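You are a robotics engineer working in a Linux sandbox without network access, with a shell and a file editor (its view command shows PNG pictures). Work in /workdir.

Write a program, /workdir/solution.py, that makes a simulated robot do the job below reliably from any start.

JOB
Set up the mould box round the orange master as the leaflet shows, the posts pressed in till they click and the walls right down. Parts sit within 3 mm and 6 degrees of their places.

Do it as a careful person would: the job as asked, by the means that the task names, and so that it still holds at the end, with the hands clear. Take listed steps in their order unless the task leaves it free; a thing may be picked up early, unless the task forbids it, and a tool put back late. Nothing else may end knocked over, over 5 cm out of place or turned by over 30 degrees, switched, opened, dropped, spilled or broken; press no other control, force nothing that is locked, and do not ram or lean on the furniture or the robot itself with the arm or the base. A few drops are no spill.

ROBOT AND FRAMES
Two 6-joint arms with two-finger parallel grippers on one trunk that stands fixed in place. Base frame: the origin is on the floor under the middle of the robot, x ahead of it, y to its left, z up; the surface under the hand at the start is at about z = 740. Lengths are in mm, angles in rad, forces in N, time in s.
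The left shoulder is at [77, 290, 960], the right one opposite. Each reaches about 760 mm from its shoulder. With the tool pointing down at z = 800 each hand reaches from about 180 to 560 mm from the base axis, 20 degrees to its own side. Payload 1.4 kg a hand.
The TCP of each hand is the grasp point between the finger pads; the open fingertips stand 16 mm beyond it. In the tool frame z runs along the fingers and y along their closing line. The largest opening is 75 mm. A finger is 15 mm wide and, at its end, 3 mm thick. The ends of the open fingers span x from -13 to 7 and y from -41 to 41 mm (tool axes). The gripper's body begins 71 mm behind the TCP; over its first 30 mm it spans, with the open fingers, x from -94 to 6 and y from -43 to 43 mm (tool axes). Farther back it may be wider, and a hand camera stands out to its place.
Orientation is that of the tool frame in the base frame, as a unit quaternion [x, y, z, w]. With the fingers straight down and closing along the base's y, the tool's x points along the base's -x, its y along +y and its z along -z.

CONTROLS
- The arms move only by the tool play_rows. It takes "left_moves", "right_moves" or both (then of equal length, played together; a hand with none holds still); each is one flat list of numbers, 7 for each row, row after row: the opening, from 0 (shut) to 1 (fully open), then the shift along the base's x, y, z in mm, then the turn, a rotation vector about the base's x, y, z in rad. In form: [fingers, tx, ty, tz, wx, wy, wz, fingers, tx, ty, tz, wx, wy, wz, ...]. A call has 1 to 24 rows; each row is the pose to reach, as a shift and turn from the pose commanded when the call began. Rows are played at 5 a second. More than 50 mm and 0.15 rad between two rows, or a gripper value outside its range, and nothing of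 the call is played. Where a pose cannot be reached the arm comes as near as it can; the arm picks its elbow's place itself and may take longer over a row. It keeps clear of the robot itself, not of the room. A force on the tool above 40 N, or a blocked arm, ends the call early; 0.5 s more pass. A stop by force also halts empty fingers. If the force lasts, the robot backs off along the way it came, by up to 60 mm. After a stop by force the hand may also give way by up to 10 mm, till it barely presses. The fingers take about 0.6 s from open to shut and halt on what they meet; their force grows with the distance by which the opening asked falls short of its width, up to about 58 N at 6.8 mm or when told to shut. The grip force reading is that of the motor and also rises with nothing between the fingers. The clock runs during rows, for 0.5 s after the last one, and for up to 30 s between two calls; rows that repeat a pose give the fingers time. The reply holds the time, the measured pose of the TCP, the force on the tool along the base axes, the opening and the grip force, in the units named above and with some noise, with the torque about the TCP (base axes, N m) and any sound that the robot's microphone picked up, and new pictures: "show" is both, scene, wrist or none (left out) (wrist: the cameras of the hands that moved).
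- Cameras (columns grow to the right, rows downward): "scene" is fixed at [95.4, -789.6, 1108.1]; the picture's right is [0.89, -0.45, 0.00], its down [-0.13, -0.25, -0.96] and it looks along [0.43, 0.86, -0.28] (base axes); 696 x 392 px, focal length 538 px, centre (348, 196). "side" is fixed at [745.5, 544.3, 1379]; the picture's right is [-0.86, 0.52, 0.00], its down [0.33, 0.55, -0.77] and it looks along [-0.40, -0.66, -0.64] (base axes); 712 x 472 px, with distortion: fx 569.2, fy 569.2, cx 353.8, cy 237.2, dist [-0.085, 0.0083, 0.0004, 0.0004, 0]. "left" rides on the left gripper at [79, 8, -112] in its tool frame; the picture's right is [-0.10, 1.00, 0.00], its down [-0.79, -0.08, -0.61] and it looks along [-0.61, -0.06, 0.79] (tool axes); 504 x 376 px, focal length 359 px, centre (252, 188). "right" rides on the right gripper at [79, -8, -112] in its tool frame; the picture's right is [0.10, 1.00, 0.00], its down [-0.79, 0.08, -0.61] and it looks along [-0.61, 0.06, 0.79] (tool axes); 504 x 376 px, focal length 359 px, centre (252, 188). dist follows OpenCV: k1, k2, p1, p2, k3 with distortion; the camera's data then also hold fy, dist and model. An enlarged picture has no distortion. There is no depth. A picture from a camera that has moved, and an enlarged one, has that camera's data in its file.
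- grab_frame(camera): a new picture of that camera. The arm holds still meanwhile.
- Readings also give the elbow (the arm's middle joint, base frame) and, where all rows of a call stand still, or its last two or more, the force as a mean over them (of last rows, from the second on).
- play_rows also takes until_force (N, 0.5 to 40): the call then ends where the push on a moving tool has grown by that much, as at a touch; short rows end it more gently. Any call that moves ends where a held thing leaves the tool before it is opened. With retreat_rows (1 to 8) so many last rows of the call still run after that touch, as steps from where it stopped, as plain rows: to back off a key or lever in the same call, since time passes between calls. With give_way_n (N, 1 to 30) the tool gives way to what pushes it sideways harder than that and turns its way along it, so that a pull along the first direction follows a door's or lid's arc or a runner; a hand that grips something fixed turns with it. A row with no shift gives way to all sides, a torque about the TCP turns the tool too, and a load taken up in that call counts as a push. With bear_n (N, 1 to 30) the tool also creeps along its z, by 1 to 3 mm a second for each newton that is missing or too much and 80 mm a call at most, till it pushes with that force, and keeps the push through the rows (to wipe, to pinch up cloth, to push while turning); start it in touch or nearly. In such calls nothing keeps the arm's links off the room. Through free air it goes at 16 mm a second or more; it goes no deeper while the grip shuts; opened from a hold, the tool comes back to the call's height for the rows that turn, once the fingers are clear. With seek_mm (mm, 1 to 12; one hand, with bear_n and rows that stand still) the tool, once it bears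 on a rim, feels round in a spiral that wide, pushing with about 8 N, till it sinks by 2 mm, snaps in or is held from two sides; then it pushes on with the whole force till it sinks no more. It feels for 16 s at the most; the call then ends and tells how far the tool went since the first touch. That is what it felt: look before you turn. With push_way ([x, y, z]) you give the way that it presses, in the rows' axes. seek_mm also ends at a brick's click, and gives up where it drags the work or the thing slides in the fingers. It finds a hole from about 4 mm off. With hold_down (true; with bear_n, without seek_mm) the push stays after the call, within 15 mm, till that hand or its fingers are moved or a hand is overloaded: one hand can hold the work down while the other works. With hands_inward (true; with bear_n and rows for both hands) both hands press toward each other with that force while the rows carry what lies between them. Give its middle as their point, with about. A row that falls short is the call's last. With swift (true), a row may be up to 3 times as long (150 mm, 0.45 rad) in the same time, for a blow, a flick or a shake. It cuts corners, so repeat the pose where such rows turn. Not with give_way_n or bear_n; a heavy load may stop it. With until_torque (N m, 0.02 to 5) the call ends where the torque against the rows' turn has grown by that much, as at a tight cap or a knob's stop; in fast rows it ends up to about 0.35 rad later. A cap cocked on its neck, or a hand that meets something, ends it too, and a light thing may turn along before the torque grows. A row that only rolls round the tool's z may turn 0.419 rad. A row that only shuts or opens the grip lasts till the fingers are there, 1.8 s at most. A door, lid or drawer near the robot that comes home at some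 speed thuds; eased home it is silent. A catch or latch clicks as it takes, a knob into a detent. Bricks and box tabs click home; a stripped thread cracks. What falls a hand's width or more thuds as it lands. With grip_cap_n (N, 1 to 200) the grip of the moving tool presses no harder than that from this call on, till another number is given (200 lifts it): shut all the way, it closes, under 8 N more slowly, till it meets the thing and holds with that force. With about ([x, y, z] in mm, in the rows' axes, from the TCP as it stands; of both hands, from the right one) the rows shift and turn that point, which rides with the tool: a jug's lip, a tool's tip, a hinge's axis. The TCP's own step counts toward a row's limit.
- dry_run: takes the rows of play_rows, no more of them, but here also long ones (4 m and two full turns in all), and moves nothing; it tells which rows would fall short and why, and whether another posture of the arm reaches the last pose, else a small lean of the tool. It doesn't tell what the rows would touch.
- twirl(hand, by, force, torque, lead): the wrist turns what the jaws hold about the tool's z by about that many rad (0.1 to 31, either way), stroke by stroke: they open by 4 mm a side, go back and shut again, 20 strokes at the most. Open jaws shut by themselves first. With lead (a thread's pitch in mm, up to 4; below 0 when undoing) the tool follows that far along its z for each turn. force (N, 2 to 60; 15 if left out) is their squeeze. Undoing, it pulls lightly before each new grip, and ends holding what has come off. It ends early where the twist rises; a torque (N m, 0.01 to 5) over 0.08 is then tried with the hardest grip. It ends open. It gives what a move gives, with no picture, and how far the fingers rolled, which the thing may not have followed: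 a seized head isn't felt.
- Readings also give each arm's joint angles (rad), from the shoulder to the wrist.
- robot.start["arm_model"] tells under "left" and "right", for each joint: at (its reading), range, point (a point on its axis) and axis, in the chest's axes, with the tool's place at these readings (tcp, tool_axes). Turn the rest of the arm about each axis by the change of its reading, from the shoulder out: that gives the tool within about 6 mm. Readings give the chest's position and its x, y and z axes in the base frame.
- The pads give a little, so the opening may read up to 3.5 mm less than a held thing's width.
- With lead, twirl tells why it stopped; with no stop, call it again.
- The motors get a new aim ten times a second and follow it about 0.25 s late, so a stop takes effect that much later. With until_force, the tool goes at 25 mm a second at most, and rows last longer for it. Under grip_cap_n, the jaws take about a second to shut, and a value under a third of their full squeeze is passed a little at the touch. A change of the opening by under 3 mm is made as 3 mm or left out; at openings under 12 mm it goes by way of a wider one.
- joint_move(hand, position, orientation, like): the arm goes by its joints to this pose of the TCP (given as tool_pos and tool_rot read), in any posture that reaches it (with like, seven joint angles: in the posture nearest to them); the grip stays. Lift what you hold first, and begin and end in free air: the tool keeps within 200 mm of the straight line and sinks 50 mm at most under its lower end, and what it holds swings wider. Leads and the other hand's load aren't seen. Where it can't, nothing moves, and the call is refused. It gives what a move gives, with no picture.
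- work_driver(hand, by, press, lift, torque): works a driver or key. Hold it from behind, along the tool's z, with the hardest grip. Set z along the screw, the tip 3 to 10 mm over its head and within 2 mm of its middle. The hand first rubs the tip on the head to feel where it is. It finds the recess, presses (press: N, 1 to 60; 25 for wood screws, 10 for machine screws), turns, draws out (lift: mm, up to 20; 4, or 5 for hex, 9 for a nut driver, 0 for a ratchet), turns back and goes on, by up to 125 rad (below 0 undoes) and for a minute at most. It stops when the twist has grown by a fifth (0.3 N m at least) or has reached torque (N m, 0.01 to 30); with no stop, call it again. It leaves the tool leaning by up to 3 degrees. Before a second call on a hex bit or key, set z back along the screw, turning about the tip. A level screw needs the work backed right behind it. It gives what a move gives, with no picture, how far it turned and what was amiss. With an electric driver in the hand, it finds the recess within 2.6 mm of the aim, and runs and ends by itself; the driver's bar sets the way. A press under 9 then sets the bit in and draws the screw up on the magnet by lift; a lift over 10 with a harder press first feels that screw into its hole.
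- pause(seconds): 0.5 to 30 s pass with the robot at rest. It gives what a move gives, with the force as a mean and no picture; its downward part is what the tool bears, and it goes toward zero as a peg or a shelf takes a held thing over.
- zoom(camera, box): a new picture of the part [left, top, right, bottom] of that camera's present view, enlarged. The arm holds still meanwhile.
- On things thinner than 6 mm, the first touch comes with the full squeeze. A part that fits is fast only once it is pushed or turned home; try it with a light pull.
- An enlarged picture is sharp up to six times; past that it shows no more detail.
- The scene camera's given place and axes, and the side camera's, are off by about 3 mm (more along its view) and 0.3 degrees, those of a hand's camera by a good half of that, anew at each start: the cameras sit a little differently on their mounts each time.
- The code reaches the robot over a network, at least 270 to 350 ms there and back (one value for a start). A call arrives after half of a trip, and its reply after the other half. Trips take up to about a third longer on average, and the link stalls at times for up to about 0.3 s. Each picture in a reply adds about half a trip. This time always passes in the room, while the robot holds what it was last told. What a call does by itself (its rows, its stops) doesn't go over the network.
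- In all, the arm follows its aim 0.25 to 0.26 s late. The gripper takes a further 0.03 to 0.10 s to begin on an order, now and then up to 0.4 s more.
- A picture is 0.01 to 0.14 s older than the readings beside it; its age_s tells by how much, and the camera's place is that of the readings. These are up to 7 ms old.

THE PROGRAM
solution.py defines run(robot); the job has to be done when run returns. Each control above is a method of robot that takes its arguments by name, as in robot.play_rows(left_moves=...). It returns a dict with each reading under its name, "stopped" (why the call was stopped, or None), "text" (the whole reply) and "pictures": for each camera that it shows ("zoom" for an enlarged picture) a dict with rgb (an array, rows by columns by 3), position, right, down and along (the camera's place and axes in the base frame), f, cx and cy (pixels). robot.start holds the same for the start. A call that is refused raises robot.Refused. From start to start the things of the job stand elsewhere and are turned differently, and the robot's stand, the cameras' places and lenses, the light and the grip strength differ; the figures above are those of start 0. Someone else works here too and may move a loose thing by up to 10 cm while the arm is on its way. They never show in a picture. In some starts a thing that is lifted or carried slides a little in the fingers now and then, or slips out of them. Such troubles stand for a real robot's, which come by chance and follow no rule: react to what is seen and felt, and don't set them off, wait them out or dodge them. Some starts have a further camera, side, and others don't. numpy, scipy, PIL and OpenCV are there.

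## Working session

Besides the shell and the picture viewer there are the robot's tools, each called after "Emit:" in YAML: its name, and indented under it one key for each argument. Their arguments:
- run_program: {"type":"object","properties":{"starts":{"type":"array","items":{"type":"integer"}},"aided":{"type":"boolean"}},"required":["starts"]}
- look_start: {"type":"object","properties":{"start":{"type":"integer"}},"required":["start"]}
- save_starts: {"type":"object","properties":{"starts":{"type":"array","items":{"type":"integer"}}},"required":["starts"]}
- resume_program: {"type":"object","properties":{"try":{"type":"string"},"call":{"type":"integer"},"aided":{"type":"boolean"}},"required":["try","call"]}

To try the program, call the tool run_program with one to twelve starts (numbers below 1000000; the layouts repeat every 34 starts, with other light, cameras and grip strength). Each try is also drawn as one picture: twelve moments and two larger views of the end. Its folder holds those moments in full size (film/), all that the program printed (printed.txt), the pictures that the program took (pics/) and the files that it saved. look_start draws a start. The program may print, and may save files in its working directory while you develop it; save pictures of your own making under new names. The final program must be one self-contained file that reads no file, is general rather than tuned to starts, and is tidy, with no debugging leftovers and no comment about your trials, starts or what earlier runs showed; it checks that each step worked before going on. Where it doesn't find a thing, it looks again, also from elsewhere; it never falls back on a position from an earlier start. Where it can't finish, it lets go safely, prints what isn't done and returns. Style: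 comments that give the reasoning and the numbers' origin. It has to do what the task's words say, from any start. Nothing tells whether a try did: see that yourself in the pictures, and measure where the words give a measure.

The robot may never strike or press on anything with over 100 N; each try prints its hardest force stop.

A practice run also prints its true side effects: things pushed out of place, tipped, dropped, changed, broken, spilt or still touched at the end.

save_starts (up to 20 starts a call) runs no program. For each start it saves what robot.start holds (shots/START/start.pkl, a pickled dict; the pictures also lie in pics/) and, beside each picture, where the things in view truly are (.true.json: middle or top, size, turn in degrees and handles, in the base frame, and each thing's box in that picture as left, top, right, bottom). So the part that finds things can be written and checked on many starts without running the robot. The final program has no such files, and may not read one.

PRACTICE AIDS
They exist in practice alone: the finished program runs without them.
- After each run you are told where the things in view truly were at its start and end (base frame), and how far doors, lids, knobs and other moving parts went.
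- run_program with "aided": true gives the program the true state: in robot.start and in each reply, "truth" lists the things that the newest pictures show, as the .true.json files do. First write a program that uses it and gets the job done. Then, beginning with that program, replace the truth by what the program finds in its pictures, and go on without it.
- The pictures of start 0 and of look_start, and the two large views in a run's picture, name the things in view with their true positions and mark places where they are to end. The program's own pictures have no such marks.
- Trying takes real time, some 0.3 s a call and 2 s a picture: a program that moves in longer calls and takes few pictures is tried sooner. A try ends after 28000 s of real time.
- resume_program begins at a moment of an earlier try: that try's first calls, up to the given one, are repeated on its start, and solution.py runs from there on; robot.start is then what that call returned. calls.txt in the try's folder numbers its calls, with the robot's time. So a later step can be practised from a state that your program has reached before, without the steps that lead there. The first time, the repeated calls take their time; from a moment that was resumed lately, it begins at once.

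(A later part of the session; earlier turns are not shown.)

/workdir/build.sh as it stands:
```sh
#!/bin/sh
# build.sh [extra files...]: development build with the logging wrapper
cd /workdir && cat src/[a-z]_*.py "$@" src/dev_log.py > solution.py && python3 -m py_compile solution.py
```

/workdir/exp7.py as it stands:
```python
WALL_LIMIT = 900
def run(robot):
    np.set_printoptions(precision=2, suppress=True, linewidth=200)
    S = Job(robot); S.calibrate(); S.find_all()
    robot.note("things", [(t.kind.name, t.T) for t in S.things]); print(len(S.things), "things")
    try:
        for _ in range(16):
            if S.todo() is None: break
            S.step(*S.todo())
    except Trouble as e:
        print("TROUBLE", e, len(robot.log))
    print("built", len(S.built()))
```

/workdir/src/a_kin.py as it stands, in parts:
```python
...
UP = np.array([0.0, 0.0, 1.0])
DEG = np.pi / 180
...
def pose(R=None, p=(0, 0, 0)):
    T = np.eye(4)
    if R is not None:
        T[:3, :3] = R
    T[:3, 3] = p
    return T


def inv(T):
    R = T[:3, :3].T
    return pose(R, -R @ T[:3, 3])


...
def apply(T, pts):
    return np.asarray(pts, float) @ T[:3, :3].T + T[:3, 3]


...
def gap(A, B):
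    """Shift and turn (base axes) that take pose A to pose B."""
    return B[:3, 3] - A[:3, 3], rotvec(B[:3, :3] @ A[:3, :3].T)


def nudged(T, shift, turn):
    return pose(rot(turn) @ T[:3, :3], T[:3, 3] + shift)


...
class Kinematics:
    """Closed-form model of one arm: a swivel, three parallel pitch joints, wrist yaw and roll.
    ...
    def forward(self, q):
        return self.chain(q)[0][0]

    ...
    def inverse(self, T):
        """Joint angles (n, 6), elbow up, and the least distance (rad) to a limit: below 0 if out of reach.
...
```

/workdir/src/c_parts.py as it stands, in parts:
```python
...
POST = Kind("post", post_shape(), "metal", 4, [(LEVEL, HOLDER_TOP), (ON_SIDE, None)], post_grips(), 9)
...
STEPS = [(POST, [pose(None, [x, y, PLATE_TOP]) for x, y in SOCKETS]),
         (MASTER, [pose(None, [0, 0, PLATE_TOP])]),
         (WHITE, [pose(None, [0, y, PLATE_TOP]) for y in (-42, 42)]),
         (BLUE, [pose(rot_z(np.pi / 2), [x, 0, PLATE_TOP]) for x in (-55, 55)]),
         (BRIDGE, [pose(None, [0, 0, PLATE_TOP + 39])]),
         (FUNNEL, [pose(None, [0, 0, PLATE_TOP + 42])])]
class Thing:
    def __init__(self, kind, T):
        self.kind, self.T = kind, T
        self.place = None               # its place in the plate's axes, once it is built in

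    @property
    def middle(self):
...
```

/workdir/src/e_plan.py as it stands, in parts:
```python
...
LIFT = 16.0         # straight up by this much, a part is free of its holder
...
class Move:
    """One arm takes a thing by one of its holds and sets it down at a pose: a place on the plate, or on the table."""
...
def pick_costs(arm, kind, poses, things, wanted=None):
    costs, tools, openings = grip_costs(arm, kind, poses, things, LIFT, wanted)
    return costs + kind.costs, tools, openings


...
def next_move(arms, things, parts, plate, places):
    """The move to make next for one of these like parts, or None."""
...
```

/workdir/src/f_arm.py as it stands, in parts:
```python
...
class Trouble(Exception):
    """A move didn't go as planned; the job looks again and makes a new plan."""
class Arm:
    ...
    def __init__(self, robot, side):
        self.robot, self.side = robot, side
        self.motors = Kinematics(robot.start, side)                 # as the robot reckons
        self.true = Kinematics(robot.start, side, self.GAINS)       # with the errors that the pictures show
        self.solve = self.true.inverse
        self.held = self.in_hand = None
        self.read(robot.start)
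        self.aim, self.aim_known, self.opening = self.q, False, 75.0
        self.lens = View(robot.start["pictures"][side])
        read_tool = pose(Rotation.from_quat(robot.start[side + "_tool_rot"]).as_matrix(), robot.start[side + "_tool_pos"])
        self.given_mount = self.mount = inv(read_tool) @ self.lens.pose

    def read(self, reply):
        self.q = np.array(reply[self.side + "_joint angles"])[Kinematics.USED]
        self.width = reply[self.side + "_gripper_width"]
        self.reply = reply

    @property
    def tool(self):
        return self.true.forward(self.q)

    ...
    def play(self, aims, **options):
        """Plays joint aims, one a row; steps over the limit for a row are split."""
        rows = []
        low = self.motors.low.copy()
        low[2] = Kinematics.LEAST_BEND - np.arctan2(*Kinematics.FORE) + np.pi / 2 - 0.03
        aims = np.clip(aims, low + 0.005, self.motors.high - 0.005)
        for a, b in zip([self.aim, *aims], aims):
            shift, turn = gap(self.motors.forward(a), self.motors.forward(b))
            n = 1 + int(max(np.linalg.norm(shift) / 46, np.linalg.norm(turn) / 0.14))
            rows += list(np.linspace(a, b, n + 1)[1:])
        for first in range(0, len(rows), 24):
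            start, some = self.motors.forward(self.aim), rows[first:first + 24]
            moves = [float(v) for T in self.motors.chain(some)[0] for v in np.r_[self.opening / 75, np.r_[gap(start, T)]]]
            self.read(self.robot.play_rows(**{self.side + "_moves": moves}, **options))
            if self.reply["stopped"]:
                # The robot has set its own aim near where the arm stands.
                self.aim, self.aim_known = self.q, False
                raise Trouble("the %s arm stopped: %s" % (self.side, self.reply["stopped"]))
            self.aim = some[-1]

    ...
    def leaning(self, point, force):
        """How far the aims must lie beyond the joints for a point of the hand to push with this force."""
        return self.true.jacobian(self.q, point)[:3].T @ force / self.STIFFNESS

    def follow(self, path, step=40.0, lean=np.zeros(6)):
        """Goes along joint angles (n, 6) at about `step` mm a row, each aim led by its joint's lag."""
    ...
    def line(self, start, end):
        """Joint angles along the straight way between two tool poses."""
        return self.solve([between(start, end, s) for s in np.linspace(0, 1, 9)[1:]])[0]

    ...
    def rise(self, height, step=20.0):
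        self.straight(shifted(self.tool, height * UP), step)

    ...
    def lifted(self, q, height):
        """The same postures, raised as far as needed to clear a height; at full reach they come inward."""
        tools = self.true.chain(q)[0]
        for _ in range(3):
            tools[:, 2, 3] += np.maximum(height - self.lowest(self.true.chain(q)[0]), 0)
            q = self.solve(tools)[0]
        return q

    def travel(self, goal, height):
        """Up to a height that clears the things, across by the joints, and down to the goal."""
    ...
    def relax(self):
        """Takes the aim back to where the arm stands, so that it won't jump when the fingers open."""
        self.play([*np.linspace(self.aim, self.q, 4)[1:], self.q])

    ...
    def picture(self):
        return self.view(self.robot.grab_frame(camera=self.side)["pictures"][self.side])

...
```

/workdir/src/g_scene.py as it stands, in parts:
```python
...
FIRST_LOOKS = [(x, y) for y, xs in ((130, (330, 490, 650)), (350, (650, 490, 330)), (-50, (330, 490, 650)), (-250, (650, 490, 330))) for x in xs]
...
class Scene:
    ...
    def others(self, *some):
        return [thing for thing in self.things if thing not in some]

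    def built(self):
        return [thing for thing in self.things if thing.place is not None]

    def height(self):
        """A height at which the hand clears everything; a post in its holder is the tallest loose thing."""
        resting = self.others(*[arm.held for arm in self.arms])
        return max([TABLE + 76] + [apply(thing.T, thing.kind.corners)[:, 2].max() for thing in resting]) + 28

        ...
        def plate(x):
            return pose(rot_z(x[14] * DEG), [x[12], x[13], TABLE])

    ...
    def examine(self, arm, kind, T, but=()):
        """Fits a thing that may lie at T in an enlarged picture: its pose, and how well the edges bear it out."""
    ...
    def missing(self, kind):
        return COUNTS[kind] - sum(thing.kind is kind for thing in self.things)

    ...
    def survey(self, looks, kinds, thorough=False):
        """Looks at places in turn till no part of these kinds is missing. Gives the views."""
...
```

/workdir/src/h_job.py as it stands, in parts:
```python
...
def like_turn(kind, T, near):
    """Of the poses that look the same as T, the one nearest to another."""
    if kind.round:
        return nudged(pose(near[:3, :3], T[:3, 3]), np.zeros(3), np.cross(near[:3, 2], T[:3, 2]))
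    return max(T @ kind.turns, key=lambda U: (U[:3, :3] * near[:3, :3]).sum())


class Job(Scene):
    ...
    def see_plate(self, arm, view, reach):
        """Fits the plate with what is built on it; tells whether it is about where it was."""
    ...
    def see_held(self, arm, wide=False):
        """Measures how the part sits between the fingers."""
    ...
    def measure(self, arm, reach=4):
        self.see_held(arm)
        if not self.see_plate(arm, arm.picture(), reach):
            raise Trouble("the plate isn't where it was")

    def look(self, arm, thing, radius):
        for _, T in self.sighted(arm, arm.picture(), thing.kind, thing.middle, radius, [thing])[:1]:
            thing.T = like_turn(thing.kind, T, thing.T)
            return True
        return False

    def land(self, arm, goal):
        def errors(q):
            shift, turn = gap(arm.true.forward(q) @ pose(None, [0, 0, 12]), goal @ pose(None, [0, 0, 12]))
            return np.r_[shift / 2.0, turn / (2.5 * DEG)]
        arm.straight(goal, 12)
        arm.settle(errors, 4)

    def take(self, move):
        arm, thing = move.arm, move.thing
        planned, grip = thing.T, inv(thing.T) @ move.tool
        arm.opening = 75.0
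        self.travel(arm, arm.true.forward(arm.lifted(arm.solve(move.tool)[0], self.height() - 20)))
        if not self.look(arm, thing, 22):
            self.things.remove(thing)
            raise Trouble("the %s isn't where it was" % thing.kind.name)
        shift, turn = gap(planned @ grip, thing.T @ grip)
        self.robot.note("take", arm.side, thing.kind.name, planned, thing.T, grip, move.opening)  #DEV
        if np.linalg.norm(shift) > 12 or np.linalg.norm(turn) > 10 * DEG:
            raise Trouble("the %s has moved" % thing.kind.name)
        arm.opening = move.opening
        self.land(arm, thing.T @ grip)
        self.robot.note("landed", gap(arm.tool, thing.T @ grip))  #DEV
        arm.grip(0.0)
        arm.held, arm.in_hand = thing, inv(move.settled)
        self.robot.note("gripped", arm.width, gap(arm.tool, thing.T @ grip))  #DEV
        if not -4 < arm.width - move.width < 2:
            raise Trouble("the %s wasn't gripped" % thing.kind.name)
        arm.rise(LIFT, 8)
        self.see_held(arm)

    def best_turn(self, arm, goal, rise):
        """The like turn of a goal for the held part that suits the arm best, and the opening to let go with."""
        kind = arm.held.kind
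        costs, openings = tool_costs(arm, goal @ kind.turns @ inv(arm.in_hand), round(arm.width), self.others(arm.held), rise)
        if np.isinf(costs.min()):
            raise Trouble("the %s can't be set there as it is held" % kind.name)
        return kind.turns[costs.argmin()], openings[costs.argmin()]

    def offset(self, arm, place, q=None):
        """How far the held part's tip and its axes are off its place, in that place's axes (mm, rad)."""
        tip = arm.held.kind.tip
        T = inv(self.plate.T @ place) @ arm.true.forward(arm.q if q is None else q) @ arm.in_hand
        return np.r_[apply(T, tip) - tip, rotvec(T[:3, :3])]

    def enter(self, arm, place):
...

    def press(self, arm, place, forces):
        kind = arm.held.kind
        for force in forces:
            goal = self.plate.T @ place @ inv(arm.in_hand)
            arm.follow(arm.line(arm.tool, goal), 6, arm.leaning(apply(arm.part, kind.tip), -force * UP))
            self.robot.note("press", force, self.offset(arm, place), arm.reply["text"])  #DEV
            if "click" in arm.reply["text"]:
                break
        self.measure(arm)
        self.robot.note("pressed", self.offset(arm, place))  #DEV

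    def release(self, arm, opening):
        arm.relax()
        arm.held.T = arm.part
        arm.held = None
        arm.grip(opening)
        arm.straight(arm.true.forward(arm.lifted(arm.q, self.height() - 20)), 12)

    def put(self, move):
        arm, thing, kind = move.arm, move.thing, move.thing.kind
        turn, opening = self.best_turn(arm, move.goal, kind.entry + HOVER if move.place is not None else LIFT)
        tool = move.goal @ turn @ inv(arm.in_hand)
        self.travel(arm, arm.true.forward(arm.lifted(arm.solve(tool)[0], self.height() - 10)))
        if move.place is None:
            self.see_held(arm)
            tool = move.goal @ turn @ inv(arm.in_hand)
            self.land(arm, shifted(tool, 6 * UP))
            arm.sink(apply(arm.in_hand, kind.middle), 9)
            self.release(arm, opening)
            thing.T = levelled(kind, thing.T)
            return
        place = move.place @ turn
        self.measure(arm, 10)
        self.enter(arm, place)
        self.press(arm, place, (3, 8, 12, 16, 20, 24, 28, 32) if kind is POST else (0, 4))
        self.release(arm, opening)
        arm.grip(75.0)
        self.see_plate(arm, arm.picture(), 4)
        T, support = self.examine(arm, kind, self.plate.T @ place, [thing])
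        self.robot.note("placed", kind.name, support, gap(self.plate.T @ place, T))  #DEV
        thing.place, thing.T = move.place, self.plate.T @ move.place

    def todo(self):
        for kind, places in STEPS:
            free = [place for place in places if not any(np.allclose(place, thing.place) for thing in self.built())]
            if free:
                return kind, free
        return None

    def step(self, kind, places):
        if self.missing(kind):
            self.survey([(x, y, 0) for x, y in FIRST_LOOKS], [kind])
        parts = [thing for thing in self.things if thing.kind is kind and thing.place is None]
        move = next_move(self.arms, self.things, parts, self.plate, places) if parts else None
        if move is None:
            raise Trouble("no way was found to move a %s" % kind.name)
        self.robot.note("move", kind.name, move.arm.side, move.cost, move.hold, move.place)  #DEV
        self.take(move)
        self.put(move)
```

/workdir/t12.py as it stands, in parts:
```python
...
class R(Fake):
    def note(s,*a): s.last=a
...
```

```bash
cd /workdir && cat > nl.py <<'E'
import sys,pickle,numpy as np
from scipy.spatial.transform import Rotation
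np.set_printoptions(precision=1,suppress=True,linewidth=220)
def g(A,B): return np.r_[B[:3,3]-A[:3,3],np.degrees(Rotation.from_matrix(B[:3,:3]@A[:3,:3].T).as_rotvec())]
def d6(v): v=np.array(np.r_[v],float); v[3:]=np.degrees(v[3:]); return v
def show(d,lo=0,hi=10**9,only=None,skip=('spot','examine','cand','confirm','holders','things','nudge')):
    D=pickle.load(open(d+'/log.pkl','rb'))
    for n in D['notes']:
        i,k=n[:2]; a=n[2:]
        if not lo<=i<=hi or (k not in only if only else k in skip): continue
        if k=='plate': a=(a[0][0],'%.2f'%a[1],g(a[2],a[3]))
        elif k=='held': a=(a[1],'%.2f'%a[2],g(a[3],a[4]))
        elif k=='take': a=(a[0],a[1],g(a[2],a[3]),a[5])
        elif k=='move': a=(a[0],a[1],'%.1f'%a[2],'tilt %.0f'%np.degrees(np.arccos(-a[3][2,2])),None if a[4] is None else a[4][:2,3])
        elif k in('landed',): a=(d6(a[0]),)
        elif k=='gripped': a=(a[0],d6(a[1]))
        elif k in('sunk0','sunk','pressed','off'): a=(d6(a[0]),)+a[1:]
        elif k=='press':
            r=D['log'][i][2]; sd='left' if 'left_moves' in D['log'][i][1] else 'right'
            a=(a[0],d6(a[1]),r[sd+'_wrist_force'],[l for l in a[2].split('\n') if 'click' in l or 'sound' in l])
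        elif k=='placed': a=(a[0],'%.2f'%a[1],d6(a[2]))
        elif k=='cand': a=(a[1],'%.2f %.2f'%a[2:4],a[4][:3,3])
        elif k=='confirm': a=(a[0],'%.2f %.1f'%a[1:3],a[3][:3,3])
        print(i,k,*a)
    return D
if __name__=='__main__':
    a=sys.argv[1:]; show(a[0],*[int(x) for x in a[1:3]],only=a[3].split(',') if len(a)>3 else None)
E
for s in 65 59 53; do echo == $s; python3 nl.py runs/011_start$s; done; python3 -c "
import pickle
D=pickle.load(open('runs/011_start65/log.pkl','rb')); r=D['log'][-1][2]; print(r['text']); print(r.keys()); print(D['log'][-1][1])"
```

```text
== 65
157 move post left 1.9 tilt 24 [55. 42.]
163 take left post [ 0.  -2.1 -0.2 -0.  -0.   0.2] 38.0
164 landed [-0.1 -0.6  1.  -0.1 -0.2 -0.1]
165 gripped 19.2 [ 0.6 -0.9  1.5 -0.2 -0.3 -0.1]
167 held post 0.62 [-2.3 -0.2 -0.8  0.4 -0.   0.1]
169 held post 0.69 [-0.2 -0.1  0.3  0.1 -0.1  0.2]
170 plate l 0.83 [-0.6  1.8 -0.4 -0.   0.3 -0.1]
172 held post 0.60 [ 0.2  0.1 -0.1 -0.1  0.2  0. ]
173 plate l 0.80 [0.5 1.4 0.1 0.3 0.4 0.4]
173 hover [-4.  -0.7 -0.3  0.   0.2 -0.3]
176 held post 0.57 [ 0.   0.1 -0.1 -0.1 -0.1 -0. ]
177 plate l 0.81 [-0.3 -0.5  0.8  0.1  0.1 -0. ]
177 hover [-0.2  0.9 -0.8  0.2 -0.3 -0.7]
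178 sunk0 [-0.6  0.3  6.8  0.4 -0.3 -1.1]
179 held post 0.61 [-0.  -0.  -0.   0.1 -0.1  0.1]
180 plate l 0.81 [-0.8 -0.6 -0.8  0.1  0.   0. ]
180 sunk [ 0.3  0.8  7.5  0.3 -0.4 -1.3]
182 held post 0.58 [-0.  0.  0. -0.  0.  0.]
183 plate l 0.79 [ 1.1 -0.   1.5 -0.  -0.1  0.2]
183 hover [-2.6  1.8 -1.6  0.1  0.  -0.2]
185 held post 0.60 [ 0.1  0.  -0.  -0.1  0.1 -0.1]
186 plate l 0.82 [ 0.   0.3 -0.2 -0.  -0.2 -0. ]
186 hover [ 0.  -1.1 -0.3  0.  -0.  -0.4]
187 sunk0 [-1.   0.7  4.1  0.3  0.2 -0.5]
188 held post 0.60 [-0.1  0.  -0.1 -0.  -0.2  0. ]
189 plate l 0.78 [-0.9  0.1 -1.   0.1  0.2  0. ]
189 sunk [-0.1  0.6  5.3  0.2 -0.2 -0.5]
190 press 3 [-0.6 -0.5  1.1  0.1 -0.  -0.5] [-0.3, -0.6, 5.0] []
191 press 8 [-1.6 -0.2 -0.   0.2  0.2 -0.5] [1.3, -0.8, 9.4] []
192 press 12 [-2.1  0.1 -1.4  0.1  0.4 -0.2] [-0.7, 0.4, 12.0] []
193 press 16 [-3.2  0.3 -3.3  0.1  0.5 -0.2] [0.2, -0.5, 16.9] []
194 press 20 [-4.   0.8 -3.3  0.3  0.8 -0.2] [-2.8, 2.1, 18.1] []
195 press 24 [-6.1  2.2 -5.7  0.5  1.1 -0.3] [0.3, 0.0, 23.7] []
196 press 28 [-7.3  2.6 -7.8  0.6  1.4 -0.3] [-1.2, 1.3, 26.7] []
== 59
172 move post left 1.6 tilt 12 [55. 42.]
177 take left post [ 0.  -1.  -0.3  0.   0.  -0.5] 38.0
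178 landed [ 1.3 -1.2  1.7 -0.  -0.1 -0.2]
179 gripped 19.2 [ 0.7 -0.   2.1  0.2  0.1 -0.1]
181 held post 0.69 [ 0.6 -0.4 -2.3  0.6 -0.4 -0.4]
183 held post 0.78 [-0.1  0.   0.  -0.1 -0.1 -0. ]
184 plate l 0.73 [-0.6  0.7 -1.1  0.1 -0.3 -0.3]
186 held post 0.67 [ 0.1  0.  -0.  -0.   0.   0.1]
187 plate l 0.82 [ 0.4  0.9 -0.1  0.1  0.2  0.3]
187 hover [ 0.6 -1.5 -0.7 -0.2 -0.1  0.1]
189 held post 0.66 [-0.  -0.   0.   0.   0.   0.1]
190 plate l 0.80 [ 0.4 -0.1  0.6  0.  -0.   0.1]
190 hover [ 0.5 -0.3 -0.8 -0.1 -0.1 -0.7]
191 sunk0 [-0.7  0.5  0.9  0.2  0.3 -1.1]
192 held post 0.67 [ 0.   0.1 -0.1 -0.1 -0.  -0. ]
193 plate l 0.83 [-0.5 -0.  -0.3  0.2  0.3 -0. ]
193 sunk [-0.3  0.6  1.4  0.1  0.  -1. ]
194 press 3 [-0.3  0.3  0.9  0.1  0.  -0.5] [-1.8, 1.7, 4.2] []
195 press 8 [-0.4  0.7  0.3  0.3  0.1 -0.2] [-1.5, 0.0, 8.4] []
196 press 12 [-1.   1.2 -0.1  0.2  0.1 -0.2] [2.5, -1.3, 15.0] []
197 press 16 [-0.7  2.2 -1.4  0.3  0.2 -0.1] [-0.1, -0.8, 16.9] []
198 press 20 [-1.6  1.7 -1.2  0.3  0.2 -0.2] [0.7, 0.1, 22.2] []
199 press 24 [-1.8  1.9 -1.8  0.5  0.4 -0.2] [-2.4, 1.7, 25.1] []
200 press 28 [-4.4  4.  -4.3  0.7  0.6 -0.2] [1.7, 0.5, 28.2] []
== 53
160 move post left 1.4 tilt 0 [55. 42.]
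165 take left post [-1.5 -0.1 -0.1 -0.  -0.   0. ] 38.0
166 landed [ 0.8 -1.1  0.6 -0.  -0.2  0.1]
167 gripped 19.4 [ 0.4 -1.1  1.7  0.   0.1 -0.3]
169 held post 0.60 [-0.9  0.9 -2.3 -1.3  0.2 -0.2]
171 held post 0.77 [-0.1 -0.1  0.1  0.1 -0.1 -0. ]
172 plate l 0.60 [-1.4  0.9  0.8 -0.  -0.1 -0.2]
174 held post 0.61 [ 0.1 -0.  -0.   0.   0.1 -0. ]
175 plate l 0.71 [ 0.6 -0.1 -1.3  0.1  0.   0.2]
175 hover [-2.   0.7  0.1  0.   0.3 -0. ]
179 held post 0.61 [ 0. -0. -0.  0.  0. -0.]
180 plate l 0.71 [ 0.5 -0.2 -0.  -0.   0.1 -0. ]
180 hover [-1.5  1.4  0.1  0.2  0.1  0.6]
182 held post 0.63 [-0. -0.  0.  0.  0. -0.]
183 plate l 0.70 [-0.8  0.9  1.5  0.1  0.1 -0.1]
183 hover [ 1.  -1.  -0.3 -0.1 -0.2  0.5]
184 sunk0 [ 0.2 -0.1  3.6 -0.  -0.2  0.6]
185 held post 0.72 [-0.  -0.  -0.1  0.  -0.1 -0. ]
186 plate l 0.71 [ 0.5 -0.4 -1.5  0.   0.2 -0. ]
186 sunk [-0.3  0.3  5.3 -0.2 -0.5  0.6]
187 press 3 [-0.5  0.4  1.5 -0.  -0.1  0.1] [-3.0, 2.0, 4.7] []
188 press 8 [-0.3  1.1  1.3  0.4  0.   0.1] [-3.1, 2.5, 10.3] []
189 press 12 [-0.7  1.2  0.5  0.3  0.   0.1] [0.7, -0.6, 13.3] []
190 press 16 [-0.6  1.4 -0.8  0.4  0.1  0.1] [-2.4, 1.3, 16.7] []
191 press 20 [-0.9  1.8 -1.3  0.5  0.1 -0.1] [-2.2, 1.4, 21.1] []
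192 press 24 [-1.7  3.2 -2.   0.7  0.2 -0.2] [1.0, -0.5, 25.7] []
193 press 28 [-2.3  4.3 -2.8  1.   0.5 -0.1] [0.3, -0.3, 29.0] []
194 press 32 [-4.4  5.5 -7.   1.1  0.7 -0.1] [1.2, -0.3, 30.4] []
195 held post 0.71 [ 0.4 -0.  -0.2  0.1  0.4 -0.1]
196 plate l 0.16 [-0.4  3.7  2.2  0.1 -0.2 -0.1]
time: 312.6
left_tool_pos: [469.6, -9.2, 804.8]
left_tool_rot: [-0.017, 0.975, 0.022, 0.221]
left_wrist_force: [-0.7, 1.3, 6.6]
left_mean force: [-1.57, 0.74, 28.78]
left_wrist_torque: [-0.39, -0.24, -0.11]
left_gripper_width: 19.2
left_finger_force: 55.1
left_joint angles: [0.698, 0.916, 0.0, 1.204, 0.703, 1.892, 0.681]
left_elbow: [236.1, 153.0, 1121.0]
right_tool_pos: [287.1, -438.3, 958.7]
right_tool_rot: [0.244, 0.97, -0.012, -0.007]
right_wrist_force: [0.1, 0.5, 0.5]
right_mean force: [1.14, -0.54, -0.07]
right_wrist_torque: [-0.02, 0.01, -0.02]
right_gripper_width: 74.9
right_finger_force: 0.1
right_joint angles: [-0.525, 0.152, 0.0, 1.747, 1.248, 1.597, -0.033]
right_elbow: [112.0, -330.1, 1220.7]
left joints allow a turn about the tool's z of: [2.793, -1.396]
chest position: [-0.2, 0.1, 959.9]
chest axes: [[1.0, 0.0, 0.0002], [0.0, 1.0, -0.0001], [-0.0002, 0.0001, 1.0]]
stops so far: 1
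stopped in row 6 (left hand): the arm was blocked; the commanded pose is now the measured one
dict_keys(['stopped', 'text', 'time', 'left_tool_pos', 'left_tool_rot', 'left_wrist_force', 'left_mean force', 'left_wrist_torque', 'left_gripper_width', 'left_finger_force', 'left_joint angles', 'left_elbow', 'right_tool_pos', 'right_tool_rot', 'right_wrist_force', 'right_mean force', 'right_wrist_torque', 'right_gripper_width', 'right_finger_force', 'right_joint angles', 'right_elbow', "left joints allow a turn about the tool's z of", 'chest position', 'chest axes', 'stops so far', 'stopped in row 6 (left hand)', 'truth', 'pictures'])
{'left_moves': [0.0, -24.60892557430236, 15.173846043185819, -22.102902328869845, 0.04676147888008179, 0.0879166138439676, 0.00028245605931758415, 0.0, -15.187210260666973, 9.687847643891963, -14.49609123118762, 0.030686665868627082, 0.0540962132732046, 0.0001925718575054316, 0.0, -12.764378239717757, 8.672498865002048, -12.873738001732022, 0.027579080583572325, 0.045590844841656576, 0.0008038214822845205, 0.0, -11.551566806053472, 8.164328038914576, -12.061791018050371, 0.026025751081862347, 0.041337322841277835, 0.0011106850478480638, 0.0, -11.551566806053472, 8.164328038914576, -12.061791018050371, 0.026025751081862347, 0.041337322841277835, 0.0011106850478480638, 0.0, -11.551566806053472, 8.164328038914576, -12.061791018050371, 0.026025751081862347, 0.041337322841277835, 0.0011106850478480638]}
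```

View /workdir/runs/011_start65/film.png

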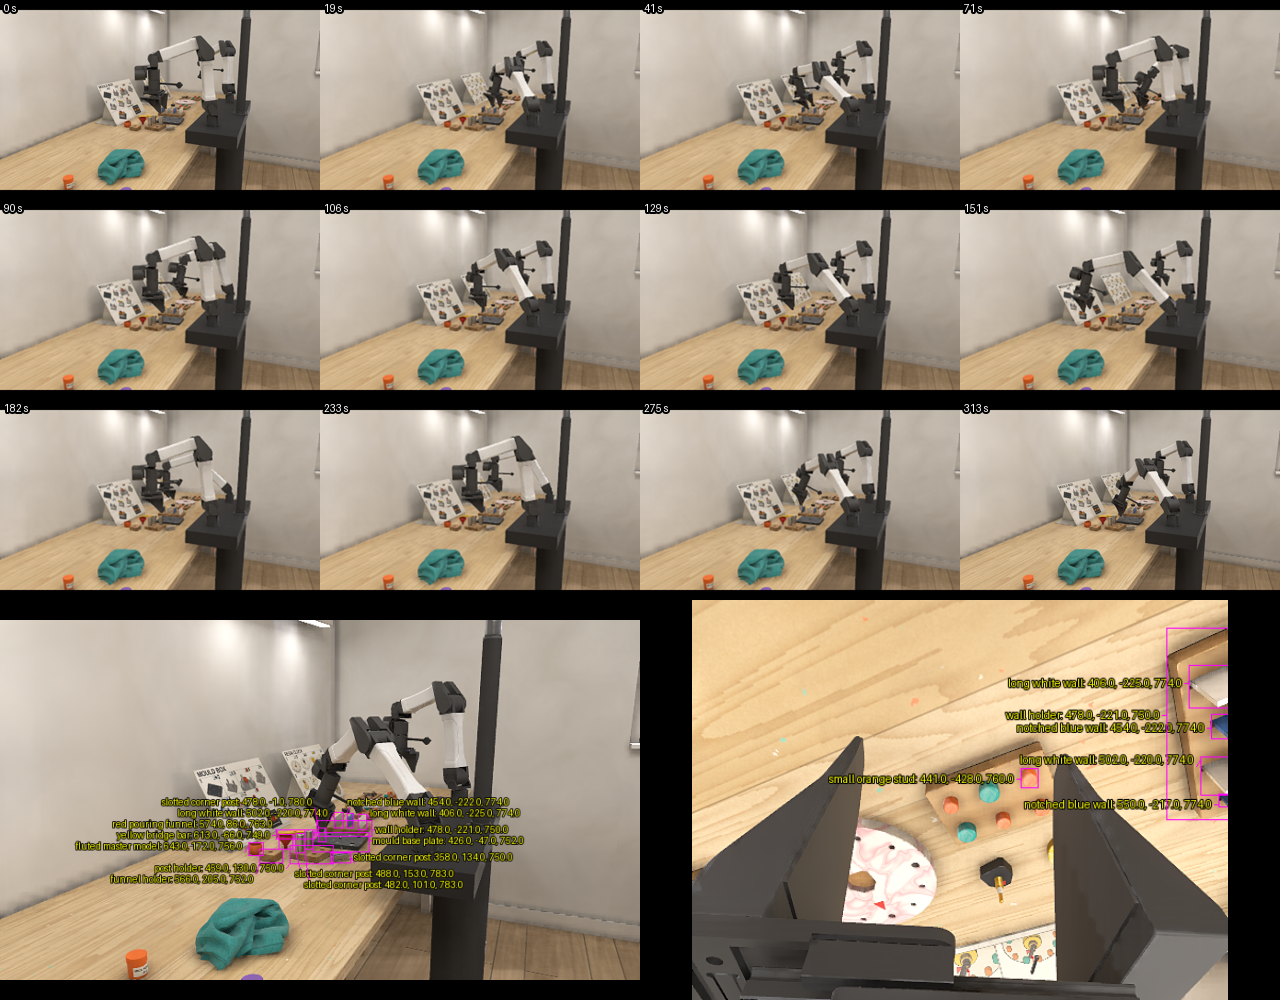

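```bash
cd /workdir && python3 -c "
import pickle
for s in (65,59,53):
  D=pickle.load(open('runs/011_start%d/log.pkl'%s,'rb'))
  for i,(n,kw,r) in enumerate(D['log']):
    ex=[l for l in r.get('text','').split('\n') if not l.startswith(('time','left','right','chest','stops'))]
    if ex and n=='play_rows': print(s,i,ex)
    if i>185 and 'truth' in r and n!='play_rows': print(i,[(t['centre'],t.get('tilt')) for t in r['truth'] if 'post' in t['name'] and 'centre' in t and t['centre'][1]<60])
  print([r.get('left_wrist_force') for n,kw,r in D['log'][-16:]])
print(D['log'][-1][2]['text'])
print([t for t in D['log'][-1][2]['truth'] if 'post' in t['name'] or 'plate' in t['name']])
"; cat runs/011_start53/printed.txt | head; tail -20 runs/011_start53/calls.txt | cut -c1-200; ls runs/011_start53/pics | tail -12
```

```text
186 [([481.0, -3.0, 793.0], 0)]
188 [([478.0, -1.0, 784.0], 1)]
189 [([478.0, -1.0, 784.0], 1)]
65 193 ['heard: snap']
65 197 ['stopped in row 6 (left hand): the arm was blocked; the commanded pose is now the measured one']
[None, None, [2.7, -2.1, -1.0], None, None, [-1.7, 1.1, 0.5], None, None, [-0.3, -0.6, 5.0], [1.3, -0.8, 9.4], [-0.7, 0.4, 12.0], [0.2, -0.5, 16.9], [-2.8, 2.1, 18.1], [0.3, 0.0, 23.7], [-1.2, 1.3, 26.7], [-0.7, 1.3, 6.6]]
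186 [([439.0, 29.0, 793.0], 1)]
187 [([439.0, 29.0, 792.0], 1)]
189 [([439.0, 29.0, 792.0], 1)]
190 [([439.0, 29.0, 792.0], 1)]
192 [([437.0, 30.0, 781.0], 0)]
193 [([437.0, 30.0, 781.0], 0)]
59 197 ['heard: snap']
59 201 ['stopped in row 4 (left hand): the arm was blocked; the commanded pose is now the measured one']
[None, None, [2.2, -1.4, -0.2], None, None, [-1.8, 1.6, 0.4], None, None, [-1.8, 1.7, 4.2], [-1.5, 0.0, 8.4], [2.5, -1.3, 15.0], [-0.1, -0.8, 16.9], [0.7, 0.1, 22.2], [-2.4, 1.7, 25.1], [1.7, 0.5, 28.2], [0.5, -0.9, 3.3]]
186 [([415.0, 33.0, 784.0], 0)]
53 190 ['heard: snap']
195 [([415.0, 33.0, 780.0], 0)]
196 [([415.0, 33.0, 780.0], 0)]
[[-0.3, -0.2, 0.4], None, None, [-0.4, 0.4, 1.1], None, None, [-3.0, 2.0, 4.7], [-3.1, 2.5, 10.3], [0.7, -0.6, 13.3], [-2.4, 1.3, 16.7], [-2.2, 1.4, 21.1], [1.0, -0.5, 25.7], [0.3, -0.3, 29.0], [1.2, -0.3, 30.4], None, None]
taken
[{'name': 'mould base plate', 'centre': [369.0, -19.0, 752.0], 'size': [170.0, 140.0, 24.0], 'yaw': 11.0, 'tilt': 0, 'foot_top_z': [740.0, 764.0]}, {'name': 'slotted corner post', 'centre': [348.0, 130.0, 750.0], 'size': [20.0, 20.0, 65.0], 'yaw': -167.0, 'tilt': 90, 'foot_top_z': [740.0, 760.0]}, {'name': 'slotted corner post', 'centre': [415.0, 33.0, 780.0], 'size': [20.0, 20.0, 65.0], 'yaw': 11.0, 'tilt': 0, 'foot_top_z': [747.0, 812.0]}, {'name': 'slotted corner post', 'centre': [490.0, 206.0, 783.0], 'size': [20.0, 20.0, 65.0], 'yaw': -91.0, 'tilt': 0, 'foot_top_z': [751.0, 816.0]}, {'name': 'slotted corner post', 'centre': [489.0, 154.0, 783.0], 'size': [20.0, 20.0, 65.0], 'yaw': -91.0, 'tilt': 0, 'foot_top_z': [751.0, 816.0]}, {'name': 'post holder', 'centre': [463.0, 180.0, 750.0], 'size': [104.0, 104.0, 20.0], 'yaw': -91.0, 'tilt': 0, 'foot_top_z': [740.0, 760.0]}]
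cal 14 [0.5 0.5 0.6 0.7 0.6 0.7 0.7 0.6 0.3 1.1 1.  1.6 1.  1.1] [array([-0. ,  0. , -0.5, -2.1, -0.3,  0.6]), array([ 0.3,  0. , -0.3,  2.1,  1. , -0.1])]
15 things
TROUBLE the plate isn't where it was 197
built 0
cpu 28 s, wall 132 s, 196 calls {'play_rows': [75, 58.5], 'joint_move': [2, 0.4], 'grab_frame': [53, 19.3], 'zoom': [66, 23.9]}
177 285.9 s play_rows
178 287.4 s play_rows
179 287.7 s zoom
180 288.2 s grab_frame
181 289.8 s play_rows
182 290.1 s zoom
183 290.6 s grab_frame
184 293.1 s play_rows
185 293.4 s zoom
186 293.9 s grab_frame
187 296.1 s play_rows
188 297.9 s play_rows
189 299.7 s play_rows
190 301.5 s play_rows
191 303.4 s play_rows
192 305.2 s play_rows
193 307.0 s play_rows
194 308.9 s play_rows
195 309.2 s zoom
196 309.7 s grab_frame
215_zoom.json
215_zoom.png
216_left.json
216_left.png
218_zoom.json
218_zoom.png
219_left.json
219_left.png
229_zoom.json
229_zoom.png
230_left.json
230_left.png
```

```bash
cd /workdir && cat > t18.py <<'E'
from data import *
for s in (65,59,53):
    D=pickle.load(open('runs/011_start%d/log.pkl'%s,'rb')); K=Kinematics(D['log'][0][2],'left'); aim=None
    for i,(n,kw,r) in enumerate(D['log']):
        if n=='joint_move' and kw['hand']=='left': aim=pose(Rotation.from_quat(kw['orientation']).as_matrix(),kw['position'])
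        if n=='play_rows' and 'left_moves' in kw and aim is not None:
            m=np.array(kw['left_moves']).reshape(-1,7)[-1]; aim=nudged(aim,m[1:4],m[4:])
            if i>len(D['log'])-10:
                q=np.array(r['left_joint angles'])[K.USED]; sh,tn=gap(K.forward(q),aim)
                print(s,i,'%.0f mm %.1f deg'%(np.linalg.norm(sh),np.linalg.norm(tn)/DEG),(K.inverse(aim)[0][0]-q)/DEG,r['left_mean force'],r['stopped'])
E
python3 t18.py
```

```text
65 190 23 mm 2.8 deg [-0.11  2.01  0.7   0.2  -0.35  0.71] [0.55, -0.39, 5.72] None
65 191 43 mm 6.3 deg [-0.11  3.06  1.67  1.67 -0.81  0.73] [1.5, -1.32, 9.25] None
65 192 63 mm 9.4 deg [-0.05  4.45  2.46  2.51 -1.15  0.41] [-0.68, 0.27, 11.97] None
65 193 81 mm 12.5 deg [-0.11  5.83  3.09  3.5  -1.19  0.04] [0.05, -0.62, 17.15] None
65 194 92 mm 14.0 deg [-0.11  6.36  3.88  3.7  -1.58  0.07] [-2.42, 2.04, 18.07] None
65 195 110 mm 16.7 deg [-0.11  7.84  4.64  4.14 -1.9   0.16] [-0.91, 0.18, 22.41] None
65 196 123 mm 18.7 deg [-0.11  9.06  4.99  4.63 -2.18  0.21] [-1.53, 0.61, 26.4] None
65 197 151 mm 23.0 deg [-0.23 11.15  6.13  5.56 -3.06  0.26] [-1.57, 0.74, 28.78] stopped in row 6 (left hand): the arm was blocked; the commanded pose is now the measured one
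59 194 18 mm 2.1 deg [-0.03  1.91  0.59 -0.5   0.07  0.78] [-1.62, 1.42, 4.97] None
59 195 31 mm 3.6 deg [-0.03  2.63  1.81 -0.77  0.04  0.57] [-1.55, 1.26, 8.97] None
59 196 48 mm 6.2 deg [-0.03  4.24  2.47 -0.48  0.09  0.6 ] [1.97, -1.55, 14.5] None
59 197 58 mm 7.6 deg [ 0.09  5.39  2.42 -0.16  0.15  0.62] [-1.45, 1.6, 16.7] None
59 198 75 mm 9.7 deg [-0.03  6.87  3.42 -0.55  0.22  0.65] [-0.29, 0.41, 21.51] None
59 199 87 mm 11.4 deg [-0.03  7.96  4.1  -0.56  0.28  0.68] [-2.49, 2.53, 24.08] None
59 200 97 mm 12.8 deg [-0.03  8.84  4.57 -0.54  0.34  0.72] [1.91, -0.69, 28.39] NoneTraceback (most recent call last):
  File "/workdir/t18.py", line 10, in <module>
    print(s,i,'%.0f mm %.1f deg'%(np.linalg.norm(sh),np.linalg.norm(tn)/DEG),(K.inverse(aim)[0][0]-q)/DEG,r['left_mean force'],r['stopped'])
                                                                                                          ~^^^^^^^^^^^^^^^^^^^
KeyError: 'left_mean force'
```

```bash
cd /workdir
python3 - <<'E'
s=open('src/f_arm.py').read()
s=s.replace("""        self.reply = reply
""","""        self.snapped |= "snap" in reply.get("text", "")
""")
s=s.replace("""        self.held = self.in_hand = None
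""","""        self.held, self.in_hand, self.snapped = None, None, False
""")
s=s.replace("""            self.read(self.robot.play_rows(**{self.side + "_moves": moves}, **options))
            if self.reply["stopped"]:""","""            reply = self.robot.play_rows(**{self.side + "_moves": moves}, **options)
            self.read(reply)
            if reply["stopped"]:""").replace("""(self.side, self.reply["stopped"])""","""(self.side, reply["stopped"])""")
open('src/f_arm.py','w').write(s)
s=open('src/c_parts.py').read()
s=s.replace("""        self.place = None               # its place in the plate's axes, once it is built in
""","""        self.place = None               # its place in the plate's axes, once it is built in
        self.home = False               # whether it is right down there, and a post has clicked
""")
open('src/c_parts.py','w').write(s)
s=open('src/h_job.py').read()
i=s.index("    def take(self"); j=s.index("    def best_turn")
s=s[:i]+'''    def grasp(self, move):
        arm, thing = move.arm, move.thing
        planned, grip = thing.T, inv(thing.T) @ move.tool
        arm.opening = 75.0
        self.travel(arm, arm.true.forward(arm.lifted(arm.solve(move.tool)[0], self.height() - 20)))
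        if thing.place is not None:
            if not self.see_plate(arm, arm.picture(), 10):
                raise Trouble("the plate isn't where it was")
        elif not self.look(arm, thing, 22):
            self.things.remove(thing)
            raise Trouble("the %s isn't where it was" % thing.kind.name)
        shift, turn = gap(planned @ grip, thing.T @ grip)
        self.robot.note("take", arm.side, thing.kind.name, planned, thing.T, grip, move.opening)  #DEV
        if np.linalg.norm(shift) > 12 or np.linalg.norm(turn) > 10 * DEG:
            raise Trouble("the %s has moved" % thing.kind.name)
        arm.opening = move.opening
        self.land(arm, thing.T @ grip)
        self.robot.note("landed", gap(arm.tool, thing.T @ grip))  #DEV
        arm.grip(0.0)
        arm.held, arm.in_hand, arm.snapped, thing.place = thing, inv(move.settled), False, None
        self.robot.note("gripped", arm.width, gap(arm.tool, thing.T @ grip))  #DEV
        if not -4 < arm.width - move.width < 2:
            raise Trouble("the %s wasn't gripped" % thing.kind.name)

'''+s[j:]
i=s.index("    def press(self"); j=s.index("    def release")
s=s[:i]+'''    def press(self, arm, place, forces):
        kind = arm.held.kind
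        for force in forces:
            goal = self.plate.T @ place @ inv(arm.in_hand)
            arm.follow(arm.line(arm.tool, goal), 6, arm.leaning(apply(arm.part, kind.tip), -force * UP))
            self.robot.note("press", force, self.offset(arm, place), "")  #DEV
            if arm.snapped:
                break
        arm.relax()
        self.measure(arm, 6)
        self.robot.note("pressed", self.offset(arm, place), arm.snapped)  #DEV

'''+s[j:]
i=s.index("        place = move.place @ turn"); 
s=s[:i]+'''        place = move.place @ turn
        self.measure(arm, 10)
        self.enter(arm, place)
        self.seat(arm, place, opening)

    def seat(self, arm, place, opening):
        thing, kind = arm.held, arm.held.kind
        upright = arm.tool[2, 2] < -np.cos(40 * DEG)
        self.press(arm, place, (3, 11, 16, 20, 24, 28) if kind is POST and upright else (0, 3))
        thing.home = arm.snapped or kind is not POST
        self.release(arm, opening)
        arm.grip(75.0)
        self.see_plate(arm, arm.picture(), 4)
        T, support = self.examine(arm, kind, self.plate.T @ place, [thing])
        self.robot.note("placed", kind.name, support, gap(self.plate.T @ place, T))  #DEV
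        thing.place, thing.T = place, self.plate.T @ place

    def todo(self):
        for kind, places in STEPS:
            here = [thing for thing in self.built() if thing.kind is kind]
            free = [place for place in places if not any(np.allclose(place[:, 3], thing.place[:, 3]) for thing in here)]
            if free or not all(thing.home for thing in here):
                return kind, free
        return None

    def push_home(self, thing):
        kind, place = thing.kind, thing.place
        upright = kind.holds[:, 2, 2] < -np.cos(38 * DEG)
        picks = [(arm, pick_costs(arm, kind, [thing.T], self.others(thing), upright)) for arm in self.arms]
        move = min((Move(pick[0].min(), arm, thing, pick[0].argmin(), pick, thing.T) for arm, pick in picks), key=lambda move: move.cost)
        if np.isinf(move.cost):
            raise Trouble("the %s can't be reached from above" % kind.name)
        self.robot.note("move", kind.name, move.arm.side, move.cost, move.hold, place)  #DEV
        self.grasp(move)
        self.see_held(move.arm)
        self.seat(move.arm, inv(self.plate.T) @ like_turn(kind, self.plate.T @ place, move.arm.part), move.opening)

    def step(self, kind, places):
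        for thing in self.built():
            if not thing.home:
                return self.push_home(thing)
        if self.missing(kind):
            self.survey([(x, y, 0) for x, y in FIRST_LOOKS], [kind])
        parts = [thing for thing in self.things if thing.kind is kind and thing.place is None]
        move = next_move(self.arms, self.things, parts, self.plate, places) if parts else None
        if move is None:
            raise Trouble("no way was found to move a %s" % kind.name)
        self.robot.note("move", kind.name, move.arm.side, move.cost, move.hold, move.place)  #DEV
        self.grasp(move)
        move.arm.rise(LIFT, 8)
        self.see_held(move.arm)
        self.put(move)
'''
open('src/h_job.py','w').write(s)
s=open('nl.py').read()
s=s.replace(",[l for l in a[2].split('\\n') if 'click' in l or 'sound' in l])",",[l for l in r['text'].split('\\n') if 'heard' in l])")
open('nl.py','w').write(s)
E
sed -i 's/range(16)/range(20)/' exp7.py; ./build.sh exp7.py && echo ok
```

```text
ok
```

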